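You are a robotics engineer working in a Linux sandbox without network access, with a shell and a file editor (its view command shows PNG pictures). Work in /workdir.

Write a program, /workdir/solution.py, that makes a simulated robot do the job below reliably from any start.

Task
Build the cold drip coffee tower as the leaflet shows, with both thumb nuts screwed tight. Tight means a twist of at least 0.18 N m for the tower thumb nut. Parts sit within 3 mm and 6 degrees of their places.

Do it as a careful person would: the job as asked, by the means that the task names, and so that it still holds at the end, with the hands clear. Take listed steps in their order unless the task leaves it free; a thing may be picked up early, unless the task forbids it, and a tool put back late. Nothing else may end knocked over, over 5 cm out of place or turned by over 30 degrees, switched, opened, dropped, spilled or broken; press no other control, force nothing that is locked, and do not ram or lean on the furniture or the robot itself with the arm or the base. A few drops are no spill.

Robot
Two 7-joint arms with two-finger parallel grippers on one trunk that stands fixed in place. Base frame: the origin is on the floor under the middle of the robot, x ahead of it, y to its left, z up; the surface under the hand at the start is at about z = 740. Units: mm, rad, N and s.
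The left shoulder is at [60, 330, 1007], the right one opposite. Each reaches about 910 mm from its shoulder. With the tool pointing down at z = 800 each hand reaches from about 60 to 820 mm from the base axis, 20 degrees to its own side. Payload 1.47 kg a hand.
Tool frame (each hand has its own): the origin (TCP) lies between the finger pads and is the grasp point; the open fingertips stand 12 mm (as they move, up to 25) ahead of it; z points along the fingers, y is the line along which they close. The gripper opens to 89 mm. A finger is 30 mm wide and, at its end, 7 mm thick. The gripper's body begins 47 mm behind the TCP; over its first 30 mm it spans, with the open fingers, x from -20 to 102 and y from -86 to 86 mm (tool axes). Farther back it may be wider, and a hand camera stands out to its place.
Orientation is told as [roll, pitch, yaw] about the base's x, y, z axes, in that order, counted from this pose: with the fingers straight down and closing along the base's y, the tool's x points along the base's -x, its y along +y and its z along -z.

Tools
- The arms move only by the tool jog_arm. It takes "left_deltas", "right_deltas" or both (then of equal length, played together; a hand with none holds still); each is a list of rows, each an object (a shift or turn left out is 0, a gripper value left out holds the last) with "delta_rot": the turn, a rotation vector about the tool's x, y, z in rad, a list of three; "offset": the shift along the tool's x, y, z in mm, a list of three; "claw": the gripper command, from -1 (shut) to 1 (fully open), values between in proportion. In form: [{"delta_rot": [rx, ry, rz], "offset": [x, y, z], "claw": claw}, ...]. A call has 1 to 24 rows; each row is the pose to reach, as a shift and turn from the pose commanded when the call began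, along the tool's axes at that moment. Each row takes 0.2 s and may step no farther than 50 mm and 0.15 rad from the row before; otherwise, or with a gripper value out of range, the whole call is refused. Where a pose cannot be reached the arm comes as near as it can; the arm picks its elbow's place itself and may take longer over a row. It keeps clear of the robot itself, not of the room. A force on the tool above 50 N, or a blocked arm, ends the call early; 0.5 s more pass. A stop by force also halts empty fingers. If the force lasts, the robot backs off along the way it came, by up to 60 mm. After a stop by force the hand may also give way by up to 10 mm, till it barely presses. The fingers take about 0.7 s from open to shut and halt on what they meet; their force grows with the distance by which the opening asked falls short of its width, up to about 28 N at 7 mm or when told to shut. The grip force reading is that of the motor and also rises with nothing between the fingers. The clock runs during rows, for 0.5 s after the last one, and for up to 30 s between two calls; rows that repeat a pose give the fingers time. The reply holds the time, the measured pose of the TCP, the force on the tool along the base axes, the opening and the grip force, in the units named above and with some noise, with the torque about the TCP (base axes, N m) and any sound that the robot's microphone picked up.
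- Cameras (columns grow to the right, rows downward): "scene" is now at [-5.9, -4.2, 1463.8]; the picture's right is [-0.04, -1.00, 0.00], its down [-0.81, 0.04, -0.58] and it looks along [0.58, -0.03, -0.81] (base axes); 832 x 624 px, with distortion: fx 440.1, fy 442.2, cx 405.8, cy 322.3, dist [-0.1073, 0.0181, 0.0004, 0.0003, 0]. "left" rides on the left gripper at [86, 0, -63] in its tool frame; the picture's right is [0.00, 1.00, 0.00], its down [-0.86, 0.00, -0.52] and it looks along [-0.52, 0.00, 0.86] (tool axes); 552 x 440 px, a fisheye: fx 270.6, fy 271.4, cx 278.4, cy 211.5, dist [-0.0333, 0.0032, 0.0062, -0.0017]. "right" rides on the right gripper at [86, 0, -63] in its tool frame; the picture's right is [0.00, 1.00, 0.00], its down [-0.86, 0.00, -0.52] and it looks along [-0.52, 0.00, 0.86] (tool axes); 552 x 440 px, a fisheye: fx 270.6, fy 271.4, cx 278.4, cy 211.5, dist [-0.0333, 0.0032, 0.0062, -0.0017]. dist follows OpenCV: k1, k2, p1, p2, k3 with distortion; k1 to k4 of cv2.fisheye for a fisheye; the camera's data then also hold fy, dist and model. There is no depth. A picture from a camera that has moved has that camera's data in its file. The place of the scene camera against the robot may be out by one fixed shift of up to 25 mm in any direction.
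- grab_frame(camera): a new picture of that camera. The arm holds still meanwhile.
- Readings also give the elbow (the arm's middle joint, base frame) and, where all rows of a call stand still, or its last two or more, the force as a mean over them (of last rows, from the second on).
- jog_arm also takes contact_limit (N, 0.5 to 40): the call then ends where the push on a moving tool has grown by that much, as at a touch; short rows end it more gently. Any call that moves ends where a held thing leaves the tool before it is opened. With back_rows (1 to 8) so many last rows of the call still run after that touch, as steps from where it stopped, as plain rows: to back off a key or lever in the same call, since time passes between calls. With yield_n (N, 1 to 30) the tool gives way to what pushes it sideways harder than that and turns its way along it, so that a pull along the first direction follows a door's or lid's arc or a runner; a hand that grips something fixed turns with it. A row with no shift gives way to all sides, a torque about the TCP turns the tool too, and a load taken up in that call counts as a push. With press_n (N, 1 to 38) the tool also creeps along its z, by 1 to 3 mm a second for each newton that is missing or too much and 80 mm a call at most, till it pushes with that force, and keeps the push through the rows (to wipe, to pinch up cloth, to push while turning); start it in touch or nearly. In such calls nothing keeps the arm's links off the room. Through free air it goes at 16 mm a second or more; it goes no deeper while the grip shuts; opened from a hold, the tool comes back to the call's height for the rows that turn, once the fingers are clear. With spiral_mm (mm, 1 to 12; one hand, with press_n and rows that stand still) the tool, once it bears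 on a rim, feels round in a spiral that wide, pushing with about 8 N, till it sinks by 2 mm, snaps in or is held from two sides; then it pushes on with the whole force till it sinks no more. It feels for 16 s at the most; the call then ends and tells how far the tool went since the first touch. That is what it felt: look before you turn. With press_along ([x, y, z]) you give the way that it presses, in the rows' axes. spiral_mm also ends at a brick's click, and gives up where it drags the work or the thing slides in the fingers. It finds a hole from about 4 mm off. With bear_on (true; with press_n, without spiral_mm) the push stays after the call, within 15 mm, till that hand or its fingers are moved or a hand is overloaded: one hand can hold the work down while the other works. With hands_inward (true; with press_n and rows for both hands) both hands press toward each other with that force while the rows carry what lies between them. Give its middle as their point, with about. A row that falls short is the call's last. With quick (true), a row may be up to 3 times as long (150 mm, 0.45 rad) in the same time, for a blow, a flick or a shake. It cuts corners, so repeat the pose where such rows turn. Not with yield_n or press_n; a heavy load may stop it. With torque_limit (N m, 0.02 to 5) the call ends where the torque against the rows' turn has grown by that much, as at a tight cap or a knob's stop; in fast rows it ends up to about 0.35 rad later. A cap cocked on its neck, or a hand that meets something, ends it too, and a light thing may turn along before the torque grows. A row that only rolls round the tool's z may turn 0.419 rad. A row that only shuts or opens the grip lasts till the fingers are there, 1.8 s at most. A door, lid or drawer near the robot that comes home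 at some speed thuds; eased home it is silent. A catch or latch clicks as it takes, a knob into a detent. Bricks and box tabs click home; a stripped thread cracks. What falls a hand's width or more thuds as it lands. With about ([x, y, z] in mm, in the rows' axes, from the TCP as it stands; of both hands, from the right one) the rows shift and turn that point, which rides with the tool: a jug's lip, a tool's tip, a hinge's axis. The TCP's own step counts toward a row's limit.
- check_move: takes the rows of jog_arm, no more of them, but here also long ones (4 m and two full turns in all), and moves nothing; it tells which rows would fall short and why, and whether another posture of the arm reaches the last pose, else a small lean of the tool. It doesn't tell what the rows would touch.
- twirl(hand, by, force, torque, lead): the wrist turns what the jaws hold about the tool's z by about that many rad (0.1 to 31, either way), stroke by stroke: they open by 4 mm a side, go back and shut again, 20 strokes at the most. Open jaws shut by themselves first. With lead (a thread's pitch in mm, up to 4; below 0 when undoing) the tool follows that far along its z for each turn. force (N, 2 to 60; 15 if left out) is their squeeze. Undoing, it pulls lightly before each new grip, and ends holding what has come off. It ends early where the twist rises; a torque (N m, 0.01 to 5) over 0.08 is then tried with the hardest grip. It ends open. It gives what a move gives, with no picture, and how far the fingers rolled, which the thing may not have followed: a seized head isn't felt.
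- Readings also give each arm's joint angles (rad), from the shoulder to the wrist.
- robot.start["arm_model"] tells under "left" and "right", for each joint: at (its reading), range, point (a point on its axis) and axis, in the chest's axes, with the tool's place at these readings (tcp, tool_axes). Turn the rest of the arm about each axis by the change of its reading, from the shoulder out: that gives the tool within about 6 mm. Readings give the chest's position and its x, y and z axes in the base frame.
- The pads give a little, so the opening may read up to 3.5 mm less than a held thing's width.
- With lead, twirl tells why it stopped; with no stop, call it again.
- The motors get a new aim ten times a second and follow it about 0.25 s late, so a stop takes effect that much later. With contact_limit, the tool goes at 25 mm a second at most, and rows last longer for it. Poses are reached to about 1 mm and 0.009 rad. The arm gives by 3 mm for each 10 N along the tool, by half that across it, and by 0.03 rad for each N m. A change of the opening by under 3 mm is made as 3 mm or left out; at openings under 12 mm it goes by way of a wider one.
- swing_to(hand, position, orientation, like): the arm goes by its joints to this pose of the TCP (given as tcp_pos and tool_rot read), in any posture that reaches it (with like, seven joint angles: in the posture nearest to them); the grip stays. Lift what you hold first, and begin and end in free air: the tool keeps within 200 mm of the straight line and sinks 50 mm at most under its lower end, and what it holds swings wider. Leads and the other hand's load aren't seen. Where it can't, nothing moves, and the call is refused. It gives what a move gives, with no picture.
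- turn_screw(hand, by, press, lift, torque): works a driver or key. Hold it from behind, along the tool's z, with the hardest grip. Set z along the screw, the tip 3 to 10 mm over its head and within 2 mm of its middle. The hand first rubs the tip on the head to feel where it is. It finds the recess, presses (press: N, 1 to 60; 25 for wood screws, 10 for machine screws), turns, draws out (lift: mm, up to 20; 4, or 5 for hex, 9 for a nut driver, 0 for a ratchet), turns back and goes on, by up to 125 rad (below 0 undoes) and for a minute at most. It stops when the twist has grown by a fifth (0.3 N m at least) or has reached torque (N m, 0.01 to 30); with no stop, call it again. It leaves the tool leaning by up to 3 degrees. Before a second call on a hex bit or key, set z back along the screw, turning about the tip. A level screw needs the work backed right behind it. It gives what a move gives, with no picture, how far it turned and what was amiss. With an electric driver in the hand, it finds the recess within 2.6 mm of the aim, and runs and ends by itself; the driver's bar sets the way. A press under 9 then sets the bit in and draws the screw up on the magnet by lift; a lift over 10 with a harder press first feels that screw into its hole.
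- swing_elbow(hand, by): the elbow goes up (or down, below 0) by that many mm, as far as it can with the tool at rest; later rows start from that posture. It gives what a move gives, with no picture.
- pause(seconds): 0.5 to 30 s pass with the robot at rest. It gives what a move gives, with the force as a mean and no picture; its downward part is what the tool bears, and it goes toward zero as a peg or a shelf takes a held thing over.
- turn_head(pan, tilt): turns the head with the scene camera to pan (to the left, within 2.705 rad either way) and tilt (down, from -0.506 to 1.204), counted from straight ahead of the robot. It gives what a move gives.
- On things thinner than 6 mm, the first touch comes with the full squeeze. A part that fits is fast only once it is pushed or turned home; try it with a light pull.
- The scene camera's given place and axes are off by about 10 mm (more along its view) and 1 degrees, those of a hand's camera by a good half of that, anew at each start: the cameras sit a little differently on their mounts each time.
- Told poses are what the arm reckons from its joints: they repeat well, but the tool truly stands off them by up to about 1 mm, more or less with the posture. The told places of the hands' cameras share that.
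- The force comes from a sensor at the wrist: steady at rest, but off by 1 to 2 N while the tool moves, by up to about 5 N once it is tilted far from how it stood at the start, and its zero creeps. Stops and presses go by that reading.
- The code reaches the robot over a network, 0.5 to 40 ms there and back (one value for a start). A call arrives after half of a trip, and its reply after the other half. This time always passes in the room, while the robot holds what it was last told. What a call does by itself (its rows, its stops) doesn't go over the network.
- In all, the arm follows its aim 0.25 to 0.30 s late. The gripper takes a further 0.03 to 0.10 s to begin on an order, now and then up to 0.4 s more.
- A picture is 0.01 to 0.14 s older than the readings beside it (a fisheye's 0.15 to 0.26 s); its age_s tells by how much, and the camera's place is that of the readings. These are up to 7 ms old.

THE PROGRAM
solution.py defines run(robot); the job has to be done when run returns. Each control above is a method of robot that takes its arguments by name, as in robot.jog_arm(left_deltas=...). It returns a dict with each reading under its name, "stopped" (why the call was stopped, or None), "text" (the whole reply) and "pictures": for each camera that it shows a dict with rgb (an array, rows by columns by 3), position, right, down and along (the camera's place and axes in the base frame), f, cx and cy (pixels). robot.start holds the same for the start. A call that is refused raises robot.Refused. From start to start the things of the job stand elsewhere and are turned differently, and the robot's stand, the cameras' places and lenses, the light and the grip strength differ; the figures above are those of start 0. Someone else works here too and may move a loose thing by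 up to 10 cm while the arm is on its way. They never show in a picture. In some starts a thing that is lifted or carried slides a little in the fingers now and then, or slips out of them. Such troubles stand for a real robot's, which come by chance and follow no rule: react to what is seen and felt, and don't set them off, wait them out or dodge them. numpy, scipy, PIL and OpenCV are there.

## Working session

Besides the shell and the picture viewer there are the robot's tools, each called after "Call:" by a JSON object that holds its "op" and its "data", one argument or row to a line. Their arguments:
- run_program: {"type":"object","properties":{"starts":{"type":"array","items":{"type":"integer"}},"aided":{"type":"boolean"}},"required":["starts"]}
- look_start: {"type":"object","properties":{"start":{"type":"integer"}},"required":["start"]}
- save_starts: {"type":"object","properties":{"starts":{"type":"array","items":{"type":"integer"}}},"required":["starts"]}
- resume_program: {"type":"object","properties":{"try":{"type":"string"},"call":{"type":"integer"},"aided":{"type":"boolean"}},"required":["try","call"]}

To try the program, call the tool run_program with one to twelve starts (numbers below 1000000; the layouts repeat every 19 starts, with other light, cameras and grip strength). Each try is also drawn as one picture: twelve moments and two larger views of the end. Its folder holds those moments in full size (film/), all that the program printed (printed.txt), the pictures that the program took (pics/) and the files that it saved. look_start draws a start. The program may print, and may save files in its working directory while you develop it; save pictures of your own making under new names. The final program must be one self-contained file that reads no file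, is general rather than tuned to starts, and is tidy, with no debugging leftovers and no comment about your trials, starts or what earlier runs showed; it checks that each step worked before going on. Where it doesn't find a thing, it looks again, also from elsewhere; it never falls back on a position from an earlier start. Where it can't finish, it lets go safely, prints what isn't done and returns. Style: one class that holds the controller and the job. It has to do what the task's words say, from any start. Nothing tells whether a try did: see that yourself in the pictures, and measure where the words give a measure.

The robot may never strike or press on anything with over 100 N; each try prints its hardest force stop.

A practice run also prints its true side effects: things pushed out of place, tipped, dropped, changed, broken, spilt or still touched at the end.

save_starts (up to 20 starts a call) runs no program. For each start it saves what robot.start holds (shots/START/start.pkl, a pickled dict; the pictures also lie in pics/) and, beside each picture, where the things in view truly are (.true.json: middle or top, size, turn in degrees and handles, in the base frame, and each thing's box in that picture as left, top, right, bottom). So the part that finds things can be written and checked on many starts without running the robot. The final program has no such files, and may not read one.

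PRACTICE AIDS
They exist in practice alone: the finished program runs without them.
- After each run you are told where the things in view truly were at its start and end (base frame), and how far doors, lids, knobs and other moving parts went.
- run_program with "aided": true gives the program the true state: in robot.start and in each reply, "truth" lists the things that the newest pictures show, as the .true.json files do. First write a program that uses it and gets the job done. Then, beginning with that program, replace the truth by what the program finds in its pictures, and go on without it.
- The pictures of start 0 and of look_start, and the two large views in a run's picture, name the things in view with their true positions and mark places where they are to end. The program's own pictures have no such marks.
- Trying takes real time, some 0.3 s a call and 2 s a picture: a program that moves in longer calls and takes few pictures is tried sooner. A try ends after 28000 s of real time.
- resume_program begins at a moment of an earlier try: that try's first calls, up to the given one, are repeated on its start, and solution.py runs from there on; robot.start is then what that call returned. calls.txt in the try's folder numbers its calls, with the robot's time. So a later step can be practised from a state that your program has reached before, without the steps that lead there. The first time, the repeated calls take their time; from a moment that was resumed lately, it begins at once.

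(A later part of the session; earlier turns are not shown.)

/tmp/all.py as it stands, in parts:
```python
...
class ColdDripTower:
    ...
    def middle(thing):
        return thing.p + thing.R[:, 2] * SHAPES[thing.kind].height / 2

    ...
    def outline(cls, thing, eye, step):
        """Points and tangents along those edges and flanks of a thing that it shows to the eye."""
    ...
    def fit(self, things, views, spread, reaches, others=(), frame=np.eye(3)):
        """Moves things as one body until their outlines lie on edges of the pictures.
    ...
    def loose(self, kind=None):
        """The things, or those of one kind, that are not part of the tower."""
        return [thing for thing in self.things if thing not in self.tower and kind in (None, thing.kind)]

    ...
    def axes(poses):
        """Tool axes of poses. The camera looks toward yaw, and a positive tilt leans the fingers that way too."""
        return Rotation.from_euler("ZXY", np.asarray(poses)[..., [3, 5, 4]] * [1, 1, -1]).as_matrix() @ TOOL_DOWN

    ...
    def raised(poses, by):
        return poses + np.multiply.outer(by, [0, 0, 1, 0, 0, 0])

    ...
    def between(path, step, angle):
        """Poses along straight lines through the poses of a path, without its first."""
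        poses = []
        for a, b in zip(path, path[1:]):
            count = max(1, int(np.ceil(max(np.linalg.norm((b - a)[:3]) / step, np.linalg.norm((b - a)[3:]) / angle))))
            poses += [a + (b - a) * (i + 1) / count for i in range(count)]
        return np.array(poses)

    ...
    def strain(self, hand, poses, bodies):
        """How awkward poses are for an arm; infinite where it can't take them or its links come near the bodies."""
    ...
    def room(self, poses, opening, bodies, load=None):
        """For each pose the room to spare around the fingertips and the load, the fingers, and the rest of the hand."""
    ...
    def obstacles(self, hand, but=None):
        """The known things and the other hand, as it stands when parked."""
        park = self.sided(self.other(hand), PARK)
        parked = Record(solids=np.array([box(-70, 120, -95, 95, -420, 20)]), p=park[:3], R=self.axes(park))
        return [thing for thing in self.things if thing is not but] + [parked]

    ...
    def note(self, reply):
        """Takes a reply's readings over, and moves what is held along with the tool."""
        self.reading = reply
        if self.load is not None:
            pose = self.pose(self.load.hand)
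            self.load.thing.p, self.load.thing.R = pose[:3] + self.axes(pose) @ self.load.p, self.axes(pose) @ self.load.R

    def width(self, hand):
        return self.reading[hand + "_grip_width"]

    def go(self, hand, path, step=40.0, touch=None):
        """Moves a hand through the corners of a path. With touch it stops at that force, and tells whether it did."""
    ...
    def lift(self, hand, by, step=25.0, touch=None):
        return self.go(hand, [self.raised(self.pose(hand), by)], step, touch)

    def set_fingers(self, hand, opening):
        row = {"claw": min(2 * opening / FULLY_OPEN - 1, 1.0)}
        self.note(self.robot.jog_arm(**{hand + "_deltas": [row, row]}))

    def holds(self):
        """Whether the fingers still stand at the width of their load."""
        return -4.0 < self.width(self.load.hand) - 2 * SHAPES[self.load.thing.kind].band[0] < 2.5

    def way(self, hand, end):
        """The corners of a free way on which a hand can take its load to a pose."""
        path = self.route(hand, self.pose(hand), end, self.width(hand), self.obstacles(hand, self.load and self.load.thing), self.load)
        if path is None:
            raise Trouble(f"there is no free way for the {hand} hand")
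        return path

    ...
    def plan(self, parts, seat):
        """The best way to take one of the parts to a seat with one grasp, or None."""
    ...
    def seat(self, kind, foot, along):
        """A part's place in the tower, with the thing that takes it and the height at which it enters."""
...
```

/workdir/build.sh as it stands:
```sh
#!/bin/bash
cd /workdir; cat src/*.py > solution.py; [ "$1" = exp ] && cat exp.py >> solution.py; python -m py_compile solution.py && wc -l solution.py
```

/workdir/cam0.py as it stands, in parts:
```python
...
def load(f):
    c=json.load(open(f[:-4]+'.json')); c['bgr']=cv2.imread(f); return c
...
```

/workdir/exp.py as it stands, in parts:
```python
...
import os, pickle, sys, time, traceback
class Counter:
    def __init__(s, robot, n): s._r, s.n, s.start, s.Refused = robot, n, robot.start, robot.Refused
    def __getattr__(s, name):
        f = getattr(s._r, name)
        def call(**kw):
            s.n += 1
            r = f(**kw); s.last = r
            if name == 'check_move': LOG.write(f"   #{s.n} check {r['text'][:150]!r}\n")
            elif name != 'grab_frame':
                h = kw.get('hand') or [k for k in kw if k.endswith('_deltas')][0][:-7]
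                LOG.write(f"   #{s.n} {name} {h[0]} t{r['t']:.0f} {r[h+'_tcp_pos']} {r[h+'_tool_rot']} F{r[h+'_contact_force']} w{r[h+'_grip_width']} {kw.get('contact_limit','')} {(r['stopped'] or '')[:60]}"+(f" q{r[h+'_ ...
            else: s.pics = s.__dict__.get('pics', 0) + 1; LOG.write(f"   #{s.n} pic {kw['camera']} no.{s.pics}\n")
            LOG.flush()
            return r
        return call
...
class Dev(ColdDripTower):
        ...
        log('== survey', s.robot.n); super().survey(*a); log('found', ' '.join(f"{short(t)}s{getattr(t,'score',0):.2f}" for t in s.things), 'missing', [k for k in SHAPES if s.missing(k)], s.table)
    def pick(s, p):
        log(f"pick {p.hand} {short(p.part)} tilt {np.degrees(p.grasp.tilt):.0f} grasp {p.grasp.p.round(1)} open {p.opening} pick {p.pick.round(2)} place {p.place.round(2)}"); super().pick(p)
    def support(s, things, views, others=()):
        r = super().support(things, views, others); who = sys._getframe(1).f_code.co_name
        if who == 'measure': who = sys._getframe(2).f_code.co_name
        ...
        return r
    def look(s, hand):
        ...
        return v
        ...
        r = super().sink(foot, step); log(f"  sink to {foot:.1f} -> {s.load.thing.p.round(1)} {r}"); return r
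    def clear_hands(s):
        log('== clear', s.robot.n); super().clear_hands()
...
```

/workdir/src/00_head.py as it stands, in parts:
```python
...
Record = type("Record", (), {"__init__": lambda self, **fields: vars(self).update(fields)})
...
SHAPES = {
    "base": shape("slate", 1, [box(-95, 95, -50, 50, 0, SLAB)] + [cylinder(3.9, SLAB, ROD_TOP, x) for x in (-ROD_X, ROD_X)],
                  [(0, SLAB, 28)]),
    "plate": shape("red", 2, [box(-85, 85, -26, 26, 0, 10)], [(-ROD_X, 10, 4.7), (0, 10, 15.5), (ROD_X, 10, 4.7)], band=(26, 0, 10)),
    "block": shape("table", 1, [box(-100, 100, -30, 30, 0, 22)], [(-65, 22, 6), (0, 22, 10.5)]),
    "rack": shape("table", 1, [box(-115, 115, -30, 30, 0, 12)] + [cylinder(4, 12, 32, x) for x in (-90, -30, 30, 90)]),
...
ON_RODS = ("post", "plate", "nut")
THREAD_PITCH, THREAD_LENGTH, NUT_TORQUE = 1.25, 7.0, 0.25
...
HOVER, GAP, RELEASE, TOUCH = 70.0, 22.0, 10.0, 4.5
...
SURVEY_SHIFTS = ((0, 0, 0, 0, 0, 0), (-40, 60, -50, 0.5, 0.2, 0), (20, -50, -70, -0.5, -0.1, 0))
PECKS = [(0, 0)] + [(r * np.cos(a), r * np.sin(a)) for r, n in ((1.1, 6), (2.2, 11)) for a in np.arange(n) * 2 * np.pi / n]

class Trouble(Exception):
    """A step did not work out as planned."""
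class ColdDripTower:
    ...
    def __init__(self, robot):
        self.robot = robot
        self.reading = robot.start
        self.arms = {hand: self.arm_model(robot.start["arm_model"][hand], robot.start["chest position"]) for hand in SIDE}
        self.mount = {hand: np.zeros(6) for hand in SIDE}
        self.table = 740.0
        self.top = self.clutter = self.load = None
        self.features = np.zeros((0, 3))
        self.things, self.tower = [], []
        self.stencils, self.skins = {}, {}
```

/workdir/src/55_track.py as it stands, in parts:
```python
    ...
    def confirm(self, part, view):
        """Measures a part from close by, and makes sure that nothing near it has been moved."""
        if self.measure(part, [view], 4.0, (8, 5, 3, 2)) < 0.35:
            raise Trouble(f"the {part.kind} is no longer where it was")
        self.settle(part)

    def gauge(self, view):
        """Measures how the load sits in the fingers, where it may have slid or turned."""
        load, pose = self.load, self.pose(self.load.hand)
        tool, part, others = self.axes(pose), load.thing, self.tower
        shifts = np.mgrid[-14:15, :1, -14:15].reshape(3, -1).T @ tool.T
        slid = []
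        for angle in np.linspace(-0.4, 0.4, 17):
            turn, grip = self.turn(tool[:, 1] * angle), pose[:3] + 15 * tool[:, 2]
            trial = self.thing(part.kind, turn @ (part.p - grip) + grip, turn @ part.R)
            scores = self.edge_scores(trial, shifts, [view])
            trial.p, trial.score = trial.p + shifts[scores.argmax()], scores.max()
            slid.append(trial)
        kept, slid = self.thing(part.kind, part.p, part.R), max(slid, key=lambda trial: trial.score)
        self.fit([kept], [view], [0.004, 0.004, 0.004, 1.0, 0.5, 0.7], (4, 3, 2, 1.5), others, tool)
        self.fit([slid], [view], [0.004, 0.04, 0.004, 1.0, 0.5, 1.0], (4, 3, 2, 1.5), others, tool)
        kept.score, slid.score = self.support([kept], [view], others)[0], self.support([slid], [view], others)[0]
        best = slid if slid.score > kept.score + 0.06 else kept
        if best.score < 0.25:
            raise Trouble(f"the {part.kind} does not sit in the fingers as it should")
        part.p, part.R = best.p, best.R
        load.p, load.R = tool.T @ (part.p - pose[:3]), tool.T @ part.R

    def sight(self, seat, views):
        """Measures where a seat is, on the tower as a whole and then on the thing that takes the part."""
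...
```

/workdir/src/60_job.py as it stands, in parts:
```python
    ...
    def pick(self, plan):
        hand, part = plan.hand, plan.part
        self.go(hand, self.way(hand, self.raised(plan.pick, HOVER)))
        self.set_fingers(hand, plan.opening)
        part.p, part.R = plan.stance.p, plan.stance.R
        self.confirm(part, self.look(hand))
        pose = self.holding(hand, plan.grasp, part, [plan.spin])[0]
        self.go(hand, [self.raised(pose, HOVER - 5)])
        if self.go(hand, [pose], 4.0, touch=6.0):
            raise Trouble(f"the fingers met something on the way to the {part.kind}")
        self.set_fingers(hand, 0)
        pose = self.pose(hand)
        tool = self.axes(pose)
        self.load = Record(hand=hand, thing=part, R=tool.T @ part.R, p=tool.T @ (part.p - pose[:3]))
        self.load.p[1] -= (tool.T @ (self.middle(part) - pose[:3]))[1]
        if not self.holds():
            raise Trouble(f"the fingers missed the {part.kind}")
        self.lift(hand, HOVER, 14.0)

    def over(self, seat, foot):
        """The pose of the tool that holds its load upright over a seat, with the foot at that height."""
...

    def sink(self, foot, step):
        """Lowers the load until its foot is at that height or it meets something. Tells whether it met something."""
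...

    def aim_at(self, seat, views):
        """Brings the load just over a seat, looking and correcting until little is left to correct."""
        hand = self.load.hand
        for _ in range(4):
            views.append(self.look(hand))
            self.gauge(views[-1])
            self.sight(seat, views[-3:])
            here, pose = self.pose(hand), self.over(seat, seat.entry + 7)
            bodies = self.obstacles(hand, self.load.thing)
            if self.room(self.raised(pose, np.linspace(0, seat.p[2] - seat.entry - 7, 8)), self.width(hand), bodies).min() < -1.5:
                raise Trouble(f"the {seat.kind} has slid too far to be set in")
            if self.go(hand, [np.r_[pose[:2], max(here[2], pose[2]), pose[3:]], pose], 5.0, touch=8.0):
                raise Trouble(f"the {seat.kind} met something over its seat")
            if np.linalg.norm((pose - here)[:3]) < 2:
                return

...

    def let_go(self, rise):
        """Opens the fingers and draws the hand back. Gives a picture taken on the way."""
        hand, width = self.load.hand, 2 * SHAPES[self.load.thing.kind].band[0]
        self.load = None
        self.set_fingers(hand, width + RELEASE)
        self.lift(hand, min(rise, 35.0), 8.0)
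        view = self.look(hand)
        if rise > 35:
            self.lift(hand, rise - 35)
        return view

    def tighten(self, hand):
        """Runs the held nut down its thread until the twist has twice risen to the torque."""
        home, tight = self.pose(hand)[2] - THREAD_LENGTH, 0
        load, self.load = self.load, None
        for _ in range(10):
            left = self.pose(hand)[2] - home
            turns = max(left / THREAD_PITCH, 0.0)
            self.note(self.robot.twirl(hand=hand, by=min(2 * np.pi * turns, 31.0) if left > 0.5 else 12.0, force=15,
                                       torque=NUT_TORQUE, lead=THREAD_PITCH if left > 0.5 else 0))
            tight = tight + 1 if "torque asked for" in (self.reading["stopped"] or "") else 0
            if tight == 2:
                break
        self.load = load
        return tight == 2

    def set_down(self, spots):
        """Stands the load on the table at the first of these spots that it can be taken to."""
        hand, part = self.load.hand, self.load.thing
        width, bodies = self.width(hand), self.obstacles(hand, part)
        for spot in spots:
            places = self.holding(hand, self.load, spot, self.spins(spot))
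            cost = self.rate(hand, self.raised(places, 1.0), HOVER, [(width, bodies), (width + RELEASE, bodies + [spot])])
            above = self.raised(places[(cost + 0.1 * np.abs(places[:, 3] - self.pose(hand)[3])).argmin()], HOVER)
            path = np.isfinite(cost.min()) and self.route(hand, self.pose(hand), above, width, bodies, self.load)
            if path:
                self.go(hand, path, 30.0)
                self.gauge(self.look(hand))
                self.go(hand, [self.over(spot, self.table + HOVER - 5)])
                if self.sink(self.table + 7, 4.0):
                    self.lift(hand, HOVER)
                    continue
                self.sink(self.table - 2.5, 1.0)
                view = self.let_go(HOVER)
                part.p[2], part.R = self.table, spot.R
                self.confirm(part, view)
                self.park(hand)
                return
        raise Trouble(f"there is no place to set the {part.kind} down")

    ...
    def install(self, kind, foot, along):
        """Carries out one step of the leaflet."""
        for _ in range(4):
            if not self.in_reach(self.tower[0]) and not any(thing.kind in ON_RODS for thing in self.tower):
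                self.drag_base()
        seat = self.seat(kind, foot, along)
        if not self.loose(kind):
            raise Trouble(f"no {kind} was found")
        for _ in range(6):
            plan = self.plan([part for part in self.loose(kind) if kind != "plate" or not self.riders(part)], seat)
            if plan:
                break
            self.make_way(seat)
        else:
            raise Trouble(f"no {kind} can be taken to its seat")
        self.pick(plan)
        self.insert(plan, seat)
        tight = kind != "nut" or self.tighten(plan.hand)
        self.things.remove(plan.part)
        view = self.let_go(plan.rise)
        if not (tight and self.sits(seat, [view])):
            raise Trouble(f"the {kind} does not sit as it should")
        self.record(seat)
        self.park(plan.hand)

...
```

```bash
cd /workdir; python - <<'E'
s=open('src/60_job.py').read()
old=s[s.index("        pose = self.pose(hand)\n        tool = self.axes(pose)"):s.index("        if not self.holds():\n            raise Trouble(f\"the fingers missed")]
s=s.replace(old,'''        short = (pose - self.pose(hand))[:3] @ self.axes(pose) * [1, 0, 1]
        self.load = Record(hand=hand, thing=part, R=plan.grasp.R, p=plan.grasp.p + short)
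''')
s=s.replace("        self.confirm(part, self.look(hand))\n","        view = self.look(hand)\n        self.confirm(part, view)\n        self.check_around(part, view)\n")
old=s[s.index("    def aim_at(self"):s.index("    def let_go(self")]
new='''    def side_looks(self, hand):
        """Pictures from either side of where the hand is, as far as it has room, to see past its load."""
        here, views = self.pose(hand), []
        bodies = self.obstacles(hand, self.load.thing)
        for side in (-1, 1):
            there = here + np.r_[side * 45 * self.axes(here)[:2, 1], 0, 0, 0, 0]
            if (self.room(self.between([here, there], 15, 1), self.width(hand), bodies, self.load).min() > 8
                    and np.isfinite(self.strain(hand, there[None], bodies)[0])):
                self.go(hand, [there], 30.0)
                views.append(self.look(hand))
                if self.load.thing.solids[0, 6]:
                    break
        self.go(hand, [here], 30.0)
        return views

    def aim_at(self, seat):
        """Brings the load just over a seat, looking and correcting until little is left to correct."""
        hand = self.load.hand
        views = self.side_looks(hand) if seat.kind in ON_RODS else []
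        for _ in range(4):
            views.append(self.look(hand))
            self.gauge(views[-1])
            self.sight(seat, views)
            here, pose = self.pose(hand), self.over(seat, seat.entry + 7)
            bodies = self.obstacles(hand, self.load.thing)
            if self.room(self.raised(pose, np.linspace(0, seat.p[2] - seat.entry - 7, 8)), self.width(hand), bodies).min() < -2:
                raise Trouble(f"the {seat.kind} has slid too far to be set in")
            if self.go(hand, [np.r_[pose[:2], max(here[2], pose[2]), pose[3:]], pose], 5.0, touch=8.0):
                raise Trouble(f"the {seat.kind} met something over its seat")
            if np.linalg.norm((pose - here)[:3]) < 2:
                return

    def work_in(self, seat):
        """Lowers the load into its seat, feeling around for the way on where it catches. Tells whether it got home."""
        hand, part, home = self.load.hand, self.load.thing, seat.p[2]
        deepest, misses = np.inf, 0
        while misses < len(PECKS):
            if home + 14 < part.p[2] < seat.entry - 14 and not misses:
                self.sink(home + 7, 4.0)
            else:
                self.sink(max(home - 2.5, part.p[2] - 21), 1.0)
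            inside = part.p[2] < seat.entry - 3
            if inside and part.p[2] < home + (3.0 if misses > 1 else 1.8):
                return True
            if part.p[2] < deepest - 1.5:
                deepest, misses, aim = part.p[2], 0, self.raised(self.pose(hand), 3.0)
            else:
                twist = 0 if part.solids[0, 6] else 0.012 * (0, 1, -1)[misses % 3]
                self.go(hand, [np.r_[self.pose(hand)[:2], aim[2:]], aim + np.r_[PECKS[misses], 0, twist, 0, 0] * (0.5 if inside else 1)], 5.0)
                misses += 1
        return False

    def insert(self, plan, seat):
        """Takes the load to its seat in the tower and lowers it all the way in."""
        hand, part = plan.hand, plan.part
        path = self.way(hand, self.raised(plan.place, plan.rise))
        if len(path) > 1 and np.allclose(path[-2][:2], path[-1][:2]):
            path.pop()
        self.go(hand, path, 30.0)
        for _ in range(2):
            self.aim_at(seat)
            if self.work_in(seat):
                return
            self.lift(hand, seat.entry + GAP - part.p[2], 5.0)
        raise Trouble(f"the {part.kind} does not go into its seat")

'''
s=s.replace(old,new)
old=s[s.index("    def tighten(self"):s.index("    def set_down(self")]
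new='''    def tighten(self, plan):
        """Runs the nut down its thread, with the tool set upright on it, until the twist has twice risen to the torque."""
        hand, tight = plan.hand, 0
        start = np.r_[self.middle(plan.part)[:2], plan.place[2], self.pose(hand)[3], 0, 0]
        self.go(hand, [start], 5.0)
        for _ in range(10):
            left = self.pose(hand)[2] - start[2] + THREAD_LENGTH
            by, lead = (min(2 * np.pi * left / THREAD_PITCH, 31.0), THREAD_PITCH) if left > 1.5 else (20.0, 0)
            self.note(self.robot.twirl(hand=hand, by=by, force=15, torque=NUT_TORQUE, lead=lead))
            tight = tight + 1 if "torque asked for" in (self.reading["stopped"] or "") else 0
            if tight == 2:
                return True
        return False

'''
s=s.replace(old,new)
old=s[s.index("    def let_go(self"):s.index("    def tighten(self")]
new='''    def let_go(self):
        load, self.load = self.load, None
        self.set_fingers(load.hand, 2 * SHAPES[load.thing.kind].band[0] + RELEASE)

    def draw_back(self, hand, rise):
        """Raises the open hand off a part. Gives a picture taken on the way."""
        self.lift(hand, min(rise, 35.0), 8.0)
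        view = self.look(hand)
        if rise > 35:
            self.lift(hand, rise - 35)
        return view

'''
s=s.replace(old,new)
s=s.replace("                view = self.let_go(HOVER)\n","                self.let_go()\n                view = self.draw_back(hand, HOVER)\n")
s=s.replace('''        tight = kind != "nut" or self.tighten(plan.hand)
        self.things.remove(plan.part)
        view = self.let_go(plan.rise)
''','''        self.let_go()
        self.things.remove(plan.part)
        tight = kind != "nut" or self.tighten(plan)
        view = self.draw_back(plan.hand, plan.rise + THREAD_LENGTH)
''')
s=s.replace('''                self.load = None
                self.things.remove(part)
                self.set_fingers(hand, 2 * SHAPES[part.kind].band[0] + RELEASE)
''','''                self.let_go()
                self.things.remove(part)
''')
open('src/60_job.py','w').write(s)
s=open('src/00_head.py').read()
s=s.replace("PECKS = [(0, 0)] + [(r *","PECKS = [(r *")
open('src/00_head.py','w').write(s)
s=open('src/55_track.py').read()
s=s.replace('"""Measures a part from close by, and makes sure that nothing near it has been moved."""','"""Measures a part from close by."""')
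s=s.replace('''    def gauge(self, view):''','''    def check_around(self, part, view):
        """Makes sure that the things near a part, as far as the view shows them, have not been moved."""
        for thing in self.loose():
            if np.linalg.norm(thing.p - part.p) < 260 and thing not in self.doubted:
                others, trial = [other for other in self.things if other is not thing], self.thing(thing.kind, thing.p, thing.R)
                self.fit([trial], [view], [1e-4, 1e-4, 0.01, 1.5, 1.5, 0.5], (4, 3, 2), others)
                score, count = self.support([trial], [view], others)
                if score < 0.25 and count > 0.5 * len(self.outline(thing, view.eye, 4.0)[0]):
                    self.doubted.append(thing)
                    raise Trouble(f"the {thing.kind} is no longer where it was")

    def gauge(self, view):''')
s=s.replace("best = slid if slid.score > kept.score + 0.06 else kept","best = slid if kept.score < 0.75 * slid.score else kept")
open('src/55_track.py','w').write(s)
s=open('src/00_head.py').read()
s=s.replace("self.things, self.tower = [], []","self.things, self.tower, self.doubted = [], [], []")
open('src/00_head.py','w').write(s)
s=open('exp.py').read()
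s=s.replace("    def clear_hands(s):","""    def tighten(s, plan):
        return True if FAST else super().tighten(plan)
    def sits(s, seat, views):
        if FAST and seat.kind == 'nut': seat = Record(**dict(vars(seat), foot=seat.foot + 7))
        r = super().sits(seat, views); return r
    def clear_hands(s):""").replace("class Counter:","FAST = True\nclass Counter:",1)
s=s.replace("def pick(s, p):\n","def pick(s, p):\n        s.before = None\n")
open('exp.py','w').write(s)
E
./build.sh exp
```

```text
1614 solution.py
```

Call:
{"op": "run_program", "data": {
  "starts": [1,3,11,14],
  "aided": true
}}

```text
start 1: the program ran to its end; ended at 1124 s after 601 calls; force stops 0; side effects: none; picture: runs/019_start1/film.png
truly, at the start (base frame, mm): drip tower base middle [610.0, -150.0, 842.0], turned -90.0 degrees; coffee beaker middle [741.0, -90.0, 767.0], turned 9.0 degrees; beaker funnel middle [833.0, 97.0, 747.0], turned 129.0 degrees; amber filter cup middle [457.0, -496.0, 761.0], turned 77.0 degrees; mesh basket middle [423.0, -407.0, 758.0], turned -177.0 degrees; spreader lid middle [495.0, -635.0, 748.0], turned 69.0 degrees; brass drip nozzle middle [487.0, -293.0, 756.0], turned 12.0 degrees; blue water flask middle [483.0, -203.0, 771.0], turned 39.0 degrees; wooden flask lid middle [574.0, -482.0, 775.0], turned -85.0 degrees; tower post middle [557.0, 59.0, 787.0], turned -153.0 degrees; tower post middle [509.0, -6.0, 777.0], turned -65.0 degrees; tower post middle [440.0, 7.0, 777.0], turned 72.0 degrees; tower post middle [392.0, 216.0, 777.0], turned -94.0 degrees; tower plate middle [563.0, 125.0, 745.0], turned -91.0 degrees; tower plate middle [673.0, -507.0, 745.0], turned -107.0 degrees; tower thumb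 nut middle [462.0, 262.0, 747.0], turned 75.0 degrees
truly, at the end (base frame, mm): drip tower base middle [610.0, -150.0, 842.0], turned -90.0 degrees; coffee beaker middle [611.0, -150.0, 783.0], turned 122.0 degrees; beaker funnel middle [611.0, -150.0, 812.0], turned 119.0 degrees; amber filter cup middle [610.0, -150.0, 860.0], turned 71.0 degrees; mesh basket middle [609.0, -150.0, 872.0], turned -177.0 degrees; spreader lid middle [610.0, -150.0, 893.0], turned 69.0 degrees; brass drip nozzle middle [487.0, -293.0, 756.0], turned 12.0 degrees; blue water flask middle [483.0, -203.0, 771.0], turned 39.0 degrees; wooden flask lid middle [574.0, -482.0, 775.0], turned -85.0 degrees; tower post middle [610.0, -217.0, 799.0], turned -155.0 degrees; tower post middle [610.0, -84.0, 884.0], turned -66.0 degrees; tower post middle [610.0, -85.0, 799.0], turned 141.0 degrees; tower post middle [610.0, -217.0, 884.0], turned -91.0 degrees; tower plate middle [563.0, 8.0, 758.0], turned -99.0 degrees; tower plate middle [609.0, -150.0, 842.0], turned -90.0 degrees; tower thumb nut middle [462.0, 262.0, 747.0], turned 75.0 degrees
beaker funnel post post plate Setback: the plate slipped out of the fingers
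plate Setback: the plate slipped out of the fingers
plate cup basket spreader post post plate Setback: the plate is no longer where it was
plate Setback: the plate is no longer where it was
plate Setback: the plate is no longer where it was
plate Setback: the plate is no longer where it was
plate Setback: the plate is no longer where it was
plate Setback: the plate is no longer where it was
Not built in: plate, nut, nut, nozzle, flask, lid

start 3: the program ran to its end; ended at 1034 s after 540 calls; force stops 0; side effects: none; picture: runs/019_start3/film.png
truly, at the start (base frame, mm): drip tower base middle [749.0, 30.0, 842.0], turned 0.0 degrees; coffee beaker middle [428.0, 259.0, 767.0], turned 5.0 degrees; beaker funnel middle [394.0, 371.0, 747.0], turned 0.0 degrees; amber filter cup middle [404.0, -80.0, 761.0], turned -9.0 degrees; mesh basket middle [385.0, -388.0, 758.0], turned 167.0 degrees; spreader lid middle [504.0, -511.0, 748.0], turned 78.0 degrees; brass drip nozzle middle [463.0, 5.0, 756.0], turned 15.0 degrees; blue water flask middle [614.0, -245.0, 771.0], turned 94.0 degrees; wooden flask lid middle [527.0, -401.0, 775.0], turned -80.0 degrees; tower post middle [549.0, 396.0, 777.0], turned -97.0 degrees; tower post middle [525.0, 86.0, 777.0], turned -54.0 degrees; tower post middle [583.0, 143.0, 777.0], turned -24.0 degrees; tower post middle [368.0, 167.0, 777.0], turned -85.0 degrees; tower plate middle [529.0, 193.0, 745.0], turned -90.0 degrees; tower plate middle [590.0, -126.0, 745.0], turned -167.0 degrees; tower thumb nut middle [366.0, 88.0, 747.0], turned 170.0 degrees
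truly, at the end (base frame, mm): drip tower base middle [559.0, -2.0, 842.0], turned 10.0 degrees; coffee beaker middle [560.0, -2.0, 783.0], turned 5.0 degrees; beaker funnel middle [560.0, -3.0, 812.0], turned 4.0 degrees; amber filter cup middle [561.0, -3.0, 860.0], turned -12.0 degrees; mesh basket middle [561.0, -2.0, 872.0], turned 165.0 degrees; spreader lid middle [561.0, -2.0, 893.0], turned 77.0 degrees; brass drip nozzle middle [560.0, -2.0, 930.0], turned 14.0 degrees; blue water flask middle [560.0, -2.0, 966.0], turned 93.0 degrees; wooden flask lid middle [560.0, -1.0, 1004.0], turned -82.0 degrees; tower post middle [495.0, -14.0, 799.0], turned -64.0 degrees; tower post middle [625.0, 9.0, 884.0], turned -44.0 degrees; tower post middle [495.0, -14.0, 884.0], turned -24.0 degrees; tower post middle [625.0, 10.0, 799.0], turned 5.0 degrees; tower plate middle [560.0, -2.0, 927.0], turned 10.0 degrees; tower plate middle [560.0, -2.0, 842.0], turned -170.0 degrees; tower thumb nut middle [624.0, 10.0, 946.0], turned 168.0 degrees
beaker funnel post post plate cup basket spreader post post plate Setback: the tower is no longer where it was
plate nut nut nozzle flask lid The tower is built and both nuts are tight.

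start 11: the program ran to its end; ended at 1196 s after 637 calls; force stops 1, the hardest at 59 N; side effects: none; picture: runs/019_start11/film.png
truly, at the start (base frame, mm): drip tower base middle [482.0, 121.0, 842.0], turned 14.0 degrees; coffee beaker middle [316.0, 181.0, 767.0], turned -72.0 degrees; beaker funnel middle [472.0, 464.0, 747.0], turned -70.0 degrees; amber filter cup middle [472.0, -18.0, 761.0], turned 4.0 degrees; mesh basket middle [335.0, -414.0, 758.0], turned -170.0 degrees; spreader lid middle [333.0, -282.0, 748.0], turned -116.0 degrees; brass drip nozzle middle [347.0, -218.0, 754.0], turned 24.0 degrees; blue water flask middle [365.0, -17.0, 771.0], turned 131.0 degrees; wooden flask lid middle [460.0, -237.0, 775.0], turned -103.0 degrees; tower post middle [341.0, 406.0, 777.0], turned -120.0 degrees; tower post middle [624.0, 373.0, 750.0], turned -86.0 degrees; tower post middle [528.0, 267.0, 789.0], turned 114.0 degrees; tower post middle [336.0, 102.0, 777.0], turned -112.0 degrees; tower plate middle [375.0, 287.0, 745.0], turned -15.0 degrees; tower plate middle [580.0, -295.0, 745.0], turned -93.0 degrees; tower thumb nut middle [654.0, 321.0, 747.0], turned -171.0 degrees
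truly, at the end (base frame, mm): drip tower base middle [482.0, 121.0, 842.0], turned 14.0 degrees; coffee beaker middle [483.0, 121.0, 783.0], turned -71.0 degrees; beaker funnel middle [483.0, 120.0, 812.0], turned -68.0 degrees; amber filter cup middle [483.0, 121.0, 860.0], turned 6.0 degrees; mesh basket middle [484.0, 121.0, 872.0], turned -167.0 degrees; spreader lid middle [484.0, 122.0, 893.0], turned -114.0 degrees; brass drip nozzle middle [481.0, 122.0, 930.0], turned 25.0 degrees; blue water flask middle [482.0, 122.0, 966.0], turned 134.0 degrees; wooden flask lid middle [482.0, 122.0, 1004.0], turned -100.0 degrees; tower post middle [417.0, 105.0, 799.0], turned 105.0 degrees; tower post middle [418.0, 105.0, 884.0], turned -118.0 degrees; tower plate middle [483.0, 121.0, 842.0], turned 14.0 degrees; tower plate middle [481.0, 121.0, 927.0], turned -166.0 degrees; tower thumb nut middle [418.0, 105.0, 946.0], turned -170.0 degrees; tower thumb nut middle [546.0, 137.0, 946.0], turned -136.0 degrees; peg board middle [553.0, 335.0, 755.0], turned -90.0 degrees
beaker funnel post post plate cup Setback: the cup is no longer where it was
cup basket spreader post post Setback: a move was stopped: stopped in row 9 (left hand): the force on the tool passed its limit at 59 N (the readings are from after the stop); the commanded pose is now the measured one
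post plate Setback: the tower is no longer where it was
plate Setback: the tower is no longer where it was
plate nut nut nozzle flask lid The tower is built and both nuts are tight.

start 14: the program ran to its end; ended at 924 s after 521 calls; force stops 0; side effects: none; picture: runs/019_start14/film.png
truly, at the start (base frame, mm): drip tower base middle [452.0, 74.0, 842.0], turned 85.0 degrees; coffee beaker middle [325.0, 240.0, 767.0], turned 79.0 degrees; beaker funnel middle [278.0, 374.0, 747.0], turned -175.0 degrees; amber filter cup middle [297.0, -40.0, 761.0], turned -143.0 degrees; mesh basket middle [314.0, -265.0, 758.0], turned 54.0 degrees; spreader lid middle [383.0, -392.0, 748.0], turned 156.0 degrees; brass drip nozzle middle [499.0, -83.0, 759.0], turned -101.0 degrees; blue water flask middle [496.0, -204.0, 766.0], turned 91.0 degrees; wooden flask lid middle [408.0, -221.0, 775.0], turned -100.0 degrees; tower post middle [341.0, 506.0, 777.0], turned 76.0 degrees; tower post middle [404.0, 429.0, 787.0], turned -13.0 degrees; tower post middle [318.0, 430.0, 777.0], turned -81.0 degrees; tower post middle [452.0, 270.0, 777.0], turned -70.0 degrees; tower plate middle [433.0, 461.0, 745.0], turned -98.0 degrees; tower plate middle [576.0, -202.0, 745.0], turned -94.0 degrees; tower thumb nut middle [462.0, 244.0, 747.0], turned -151.0 degrees
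truly, at the end (base frame, mm): drip tower base middle [452.0, 74.0, 842.0], turned 85.0 degrees; coffee beaker middle [453.0, 74.0, 783.0], turned 71.0 degrees; beaker funnel middle [453.0, 74.0, 812.0], turned -157.0 degrees; amber filter cup middle [297.0, -40.0, 761.0], turned -143.0 degrees; mesh basket middle [314.0, -265.0, 758.0], turned 54.0 degrees; spreader lid middle [383.0, -392.0, 748.0], turned 156.0 degrees; brass drip nozzle middle [499.0, -83.0, 759.0], turned -101.0 degrees; blue water flask middle [496.0, -204.0, 766.0], turned 91.0 degrees; wooden flask lid middle [408.0, -221.0, 775.0], turned -100.0 degrees; tower post middle [341.0, 506.0, 777.0], turned 76.0 degrees; tower post middle [447.0, 8.0, 799.0], turned -19.0 degrees; tower post middle [318.0, 430.0, 777.0], turned -81.0 degrees; tower post middle [457.0, 139.0, 799.0], turned -87.0 degrees; tower plate middle [661.0, 179.0, 745.0], turned -120.0 degrees; tower plate middle [576.0, -202.0, 745.0], turned -94.0 degrees; tower thumb nut middle [462.0, 244.0, 747.0], turned -151.0 degrees
beaker Setback: the fingers missed the beaker
beaker funnel post post plate Setback: the tower is no longer where it was
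plate Setback: the tower is no longer where it was
plate Setback: the tower is no longer where it was
plate Setback: the tower is no longer where it was
plate Setback: the tower is no longer where it was
plate Setback: the tower is no longer where it was
Not built in: plate, cup, basket, spreader, post, post, plate, nut, nut, nozzle, flask, lid
```

```bash
cd /workdir; for s in 1 3 11 14; do tail -1 runs/019_start$s/log.txt; done; L=runs/019_start14/log.txt; grep -n -B14 -m1 'fingers missed' $L | cut -c1-190; echo; grep -B22 -m1 'tower is no longer' $L | cut -c1-190
```

```text
real 1360.2279465198517
real 1341.93913936615
real 1624.6748533248901
real 1106.2088327407837
40-   #38 pic right no.16
41-   #39 jog_arm r t61 [299.1, -400.2, 1099.2] [-0.002, 0.002, 3.14] F[0.1, 0.3, 0.3] w88.9   q[-0.463, -0.775, 0.103, 2.297, 0.075, 1.616, -0.382]
42-   #40 swing_to r t62 [299.9, -399.7, 1099.6] [-0.002, 0.002, 3.14] F[0.0, -0.1, 0.0] w88.9   q[-0.298, -0.766, 0.007, 2.295, 0.007, 1.611, -0.29]
43-found plate[433.2 461.1 740. ]t0.0s0.72 base[451.8  74.5 740. ]t0.0s0.71 plate[ 577.1 -203.2  740. ]t0.0s0.68 rack[540.5 330.2 740. ]t0.0s0.61 block[ 420.  -154.6  740. ]t0.0s0.55 post[34
44-== beaker 16 0 call 40 real 140
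45-   #41 check 'every row is in reach'
46-pick left beaker[325.4 240.5 740. ]t0.0 tilt 0 grasp [ 0.   0.  57.5] open 72 pick [325.39 240.49 797.45   2.16  -0.     0.  ] place [451.77  74.45 813.45   2.07  -0.     0.  ]
47-   #42 jog_arm l t94 [325.1, 240.3, 866.9] [0.003, 0.0, 2.157] F[-0.3, -0.4, 0.6] w88.9   q[0.162, -0.531, 0.173, 2.831, 0.12, 0.84, -0.752]
48-   #43 jog_arm l t96 [325.1, 240.3, 866.9] [0.004, 0.0, 2.159] F[-0.3, 0.0, 0.1] w71.8   q[0.162, -0.531, 0.173, 2.831, 0.12, 0.84, -0.752]
49-   #44 pic left no.17
50-  confirm beaker[325.5 240.5 739.7]t0.0 s0.48 n125
51-   #45 jog_arm l t97 [326.2, 240.5, 863.0] [0.004, 0.0, 2.159] F[-0.1, -0.2, 0.3] w71.8   q[0.162, -0.517, 0.173, 2.834, 0.12, 0.82, -0.752]
52-   #46 jog_arm l t101 [325.7, 240.6, 796.9] [-0.003, 0.003, 2.159] F[0.1, -0.3, 0.4] w71.8 6.0 
53-   #47 jog_arm l t102 [325.8, 240.6, 797.0] [-0.007, -0.002, 2.157] F[-0.4, -0.2, 0.1] w0.0   q[0.152, -0.295, 0.204, 2.911, 0.105, 0.518, -0.728]
54:!! Setback: the fingers missed the beaker

== plate 97 0 call 179 real 475
   #180 check 'every row is in reach'
pick left plate[433.1 461.3 740. ]t0.0 tilt 0 grasp [-15.   0.  25.] open 70 pick [430.96 446.44 765.01   1.43  -0.     0.  ] place [450.7   59.09 862.01   1.49  -0.    -0.  ]
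   #181 jog_arm l t363 [431.1, 446.5, 834.3] [0.0, -0.003, 1.428] F[0.3, -0.4, 0.3] w30.0   q[0.131, -0.049, -0.436, 2.517, -0.037, 0.668, -1.99]
   #182 jog_arm l t365 [431.1, 446.4, 834.3] [0.002, -0.002, 1.428] F[0.1, -0.3, 0.3] w69.9   q[0.131, -0.047, -0.436, 2.517, -0.037, 0.668, -1.99]
   #183 pic left no.52
  confirm plate[432.6 460.7 739.7]t0.0 s0.71 n175
   #184 jog_arm l t366 [430.0, 445.2, 830.0] [0.002, -0.003, 1.428] F[0.2, -0.5, 0.5] w69.9   q[0.133, -0.04, -0.435, 2.524, -0.033, 0.653, -1.991]
   #185 jog_arm l t370 [430.3, 445.9, 765.0] [0.0, 0.005, 1.428] F[0.3, -0.4, 0.3] w69.9 6.0 
   #186 jog_arm l t372 [430.3, 445.9, 765.1] [0.0, 0.005, 1.428] F[-0.1, -0.3, 0.8] w52.1   q[0.106, 0.166, -0.391, 2.546, 0.157, 0.449, -2.135]
   #187 jog_arm l t373 [429.9, 446.0, 835.1] [0.0, 0.005, 1.428] F[0.3, -0.6, -0.3] w52.1   q[0.115, -0.051, -0.422, 2.517, -0.024, 0.672, -2.0]
   #188 jog_arm l t378 [452.6, 58.4, 990.7] [-0.002, 0.003, 1.485] F[0.3, -0.5, -0.2] w52.1   q[0.44, 0.009, 0.166, 1.962, 0.0, 1.168, -1.051]
   #189 jog_arm l t379 [497.5, 55.2, 990.3] [0.0, 0.003, 1.487] F[0.3, -0.6, -0.3] w52.1   q[0.421, 0.141, 0.15, 1.805, -0.021, 1.196, -1.08]
   #190 pic left no.53
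   #191 jog_arm l t381 [407.5, 62.1, 990.8] [0.0, -0.003, 1.487] F[0.5, -0.5, -0.7] w52.1   q[0.456, -0.117, 0.194, 2.098, 0.021, 1.161, -1.014]
   #192 pic left no.54
   #193 jog_arm l t382 [453.3, 58.6, 990.7] [-0.003, 0.005, 1.486] F[0.4, -0.6, -0.2] w52.1   q[0.431, 0.009, 0.171, 1.963, 0.0, 1.164, -1.052]
   #194 pic left no.55
  gauge plate[454.7  73.8 965.2]t0.2 s0.68 n157
  gauge plate[454.7  73.9 965.3]t0.3 s0.69 n157
  load [-15.4  -0.   25.4] change [-0.5 -0.   0.3]
  fit_tower base[452.1  73.9 740. ]t0.0 s0.16 n722
!! Setback: the tower is no longer where it was
```

```bash
cd /workdir; L=runs/019_start14/log.txt; grep -E '^pick left beaker' $L | cut -c1-80; echo ---1; L=runs/019_start1/log.txt; grep -B9 -A3 'plate slipped' $L | grep -v 'pic ' | cut -c1-175 | sed 's/ q\[.*//'; grep -E '^found' $L | grep -oE 'plate\[[^]]*\]t[0-9.]+s[0-9.]+' | tr '\n' ' '; echo; grep -B2 -m2 'plate is no longer' $L | cut -c1-100
```

```text
pick left beaker[325.4 240.5 740. ]t0.0 tilt 0 grasp [ 0.   0.  57.5] open 72 pi
pick left beaker[352.8 194.4 740. ]t0.0 tilt 0 grasp [ 0.   0.  57.5] open 72 pi
---1
   #151 jog_arm r t323 [565.6, 140.3, 835.9] [0.002, 0.004, -1.591] F[0.1, 0.7, 0.9] w29.6  
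   #152 jog_arm r t324 [565.6, 140.1, 836.1] [0.003, 0.004, -1.593] F[-0.1, 0.5, 0.6] w69.6  
  confirm plate[563.9 124.8 740.3]t0.0 s0.78 n175
   #154 jog_arm r t326 [564.4, 139.9, 829.7] [-0.007, -0.003, -1.592] F[-0.1, 0.4, 0.7] w69.6  
   #155 jog_arm r t330 [564.2, 139.7, 765.3] [0.002, 0.004, -1.593] F[-0.2, 0.5, 0.7] w69.6 6.0 
   #156 jog_arm r t331 [564.1, 139.7, 765.3] [0.002, 0.002, -1.593] F[-0.1, 0.6, 0.8] w51.9  
   #157 jog_arm r t333 [564.0, 139.9, 835.6] [0.002, 0.002, -1.592] F[-0.2, 0.6, -0.1] w51.9  
   #158 jog_arm r t335 [552.5, -28.6, 923.2] [0.002, -0.002, -1.584] F[-0.4, 0.7, 0.6] w0.0  stopped in row 7 (right hand): the held thing left the tool;
!! Setback: the plate slipped out of the fingers
== clear 158
   #159 jog_arm r t337 [552.6, -28.4, 923.4] [0.002, -0.002, -1.583] F[-0.3, 0.6, 0.6] w62.1  
   #160 jog_arm r t340 [299.5, -399.7, 1099.8] [-0.004, 0.002, 3.142] F[-0.1, 0.7, 0.8] w62.1  
--
pick right plate[ 673.5 -507.1  740. ]t0.0 tilt 0 grasp [-15.   0.  25.] open 70 pick [ 677.93 -492.77  765.01    4.41   -0.      0.  ] place [ 610.76 -135.56  862.01    4.71 
   #199 jog_arm r t409 [678.2, -492.7, 834.7] [0.002, 0.0, -1.871] F[-0.1, 0.6, 0.8] w62.1  
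   #200 jog_arm r t410 [678.2, -492.7, 834.8] [0.004, 0.0, -1.871] F[0.0, 0.4, 0.9] w69.9  
  confirm plate[ 673.7 -507.4  740.3]t0.0 s0.72 n175
   #202 jog_arm r t411 [678.1, -493.7, 830.6] [0.004, 0.0, -1.871] F[-0.1, 0.4, 1.1] w69.9  
   #203 jog_arm r t415 [678.3, -492.9, 765.1] [-0.002, 0.0, -1.874] F[0.3, 0.6, 1.0] w69.9 6.0 
   #204 jog_arm r t416 [678.4, -492.9, 765.6] [-0.009, 0.0, -1.874] F[0.5, 0.3, 2.8] w51.9  
   #205 jog_arm r t418 [677.5, -492.8, 835.1] [-0.007, 0.0, -1.874] F[0.0, 0.7, 0.7] w6.7  stopped in row 6 (right hand): the held thing left the tool;
!! Setback: the plate slipped out of the fingers
== clear 205
   #206 jog_arm r t419 [677.7, -492.8, 835.2] [-0.007, 0.0, -1.874] F[-0.1, 0.6, 0.9] w62.1  
   #207 jog_arm r t423 [299.4, -399.7, 1099.2] [0.0, 0.0, 3.142] F[0.0, 0.7, 0.8] w62.1  
plate[ 673.3 -507.4  740. ]t0.0s0.67 plate[563.6 125.  740. ]t0.0s0.66 plate[ 673.5 -507.1  740. ]t0.0s0.67 plate[566.7   6.4 740. ]t0.0s0.49 plate[566.8   5.6 740. ]t0.0s0.49 plate[ 672.5 -507.3  740. ]t0.0s0.75 plate[566.3   6.3 740. ]t0.0s0.49 plate[ 610.5 -149.9  837. ]t0.0s0.00 plate[566.    6.2 740. ]t0.0s0.49 plate[ 610.6 -150.   837. ]t0.0s0.00 plate[566.4   6.5 740. ]t0.0s0.49 plate[ 610.4 -150.3  837. ]t0.0s0.00 plate[566.    6.4 740. ]t0.0s0.49 plate[ 610.5 -150.   837. ]t0.0s0.00 plate[566.2   6.  740. ]t0.0s0.49 plate[ 610.3 -150.3  837. ]t0.0s0.00 
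   #389 pic right no.99
  confirm plate[565.    6.7 740.4]t0.0 s0.30 n148
!! Setback: the plate is no longer where it was
--
   #431 pic right no.116
  confirm plate[565.    6.5 740.4]t0.0 s0.29 n149
!! Setback: the plate is no longer where it was
```

```bash
cd /workdir; L=runs/019_start11/log.txt; grep -B3 'cup is no longer' $L | cut -c1-120; grep '^pick.*cup' $L | cut -c1-80; grep -B14 -A8 'Setback: a move was' $L | cut -c1-210
```

```text
   #162 jog_arm l t320 [473.7, -16.2, 855.2] [-0.002, 0.0, -2.55] F[0.4, -0.4, 0.6] w65.9   q[-0.021, 0.494, 0.808, 1.89
   #163 pic left no.41
  confirm cup[472.1 -18.1 739.4]t0.0 s0.33 n104
!! Setback: the cup is no longer where it was
pick left cup[472.3 -16.5 740. ]t0.0 tilt 0 grasp [ 0.   0.  45.5] open 66 pick 
pick left cup[472.2 -16.2 740. ]t0.0 tilt 0 grasp [ 0.   0.  45.5] open 66 pick 
   #283 pic right no.74
   #284 jog_arm r t530 [418.0, 106.9, 1052.1] [0.003, 0.003, -2.117] F[-0.1, 0.0, -0.2] w30.4   q[0.232, 0.414, 0.859, 1.403, -0.314, 1.461, 0.058]
  sits post[417.1 107.1 846.8]t0.7 s0.52 n62
   #285 jog_arm r t533 [299.0, -400.5, 1098.7] [-0.002, 0.0, -3.14] F[-0.1, -0.2, -0.3] w30.4   q[-0.379, -0.771, 0.054, 2.299, 0.04, 1.613, -0.34]
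   #286 swing_to r t534 [299.9, -400.5, 1099.8] [0.0, 0.0, -3.138] F[-0.1, -0.2, -0.4] w30.4   q[-0.295, -0.766, 0.005, 2.295, 0.003, 1.613, -0.295]
== post 107 66.0 call 286 real 753
   #287 check 'every row is in reach'
pick left post[586.3 370.4 749.8]t90.0 tilt 45 grasp [23.2  0.  51.9] open 38 pick [608.19 371.9  770.14   3.21  -0.79  -0.  ] place [559.51 153.65 900.1    3.97   0.79   0.  ]
   #288 jog_arm l t568 [608.4, 372.1, 840.8] [-0.005, 0.784, -3.074] F[0.3, 0.8, 0.8] w57.7   q[-0.813, 0.529, 0.939, 2.428, 0.717, -0.597, -0.853]
   #289 jog_arm l t569 [608.5, 372.1, 840.9] [-0.005, 0.784, -3.074] F[0.5, 0.9, 0.7] w37.4   q[-0.813, 0.529, 0.937, 2.428, 0.717, -0.599, -0.852]
   #290 pic left no.75
  confirm post[660.2 375.3 750.1]t90.4 s0.63 n54
   #291 jog_arm l t574 [608.4, 371.6, 817.0] [0.007, -0.838, -1.466] F[-0.9, -0.6, -0.3] w37.4   q[0.161, 0.764, -0.684, 1.7, 1.227, 1.508, 0.661]
   #292 jog_arm l t576 [616.4, 398.0, 831.6] [0.464, -1.353, -1.251] F[-0.5, 1.3, 0.8] w37.4  stopped in row 9 (left hand): the force on the tool passed i q[-0.038, 0.654, -0.511, 2.124, 1.909, 1.52, 0.403]
!! Setback: a move was stopped: stopped in row 9 (left hand): the force on the tool passed its limit at 59 N (the readings are from after the stop); the commanded pose is now the measured one
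== clear 292
   #293 jog_arm l t582 [613.6, 403.3, 1040.3] [0.492, -1.38, -1.272] F[-0.5, 0.5, -0.4] w37.4   q[0.03, 0.133, -0.572, 2.166, 1.663, 1.311, 0.792]
   #294 jog_arm l t588 [300.8, 399.5, 1099.9] [0.005, 0.0, -3.138] F[-0.2, 0.1, 0.1] w37.4   q[0.283, -0.829, -0.326, 2.283, -0.236, 1.658, 0.038]
   #295 swing_to l t589 [300.1, 400.0, 1099.9] [-0.004, 0.0, -3.138] F[-0.1, -0.2, 0.6] w37.4   q[-0.284, -0.766, 0.002, 2.295, -0.002, 1.611, -0.279]
== survey 295
   #296 jog_arm l t590 [359.4, 469.5, 1059.5] [0.003, 0.249, 3.14] F[0.3, 0.1, 0.5] w37.4   q[-0.29, -0.71, -0.168, 2.443, -0.003, 1.176, -0.431]
   #297 pic left no.76
   #298 jog_arm l t592 [591.0, 469.5, 1060.5] [-0.003, 0.448, 3.135] F[0.8, -0.1, 0.0] w37.4   q[-0.154, -0.079, -0.138, 2.016, 0.164, 0.778, -0.391]
```

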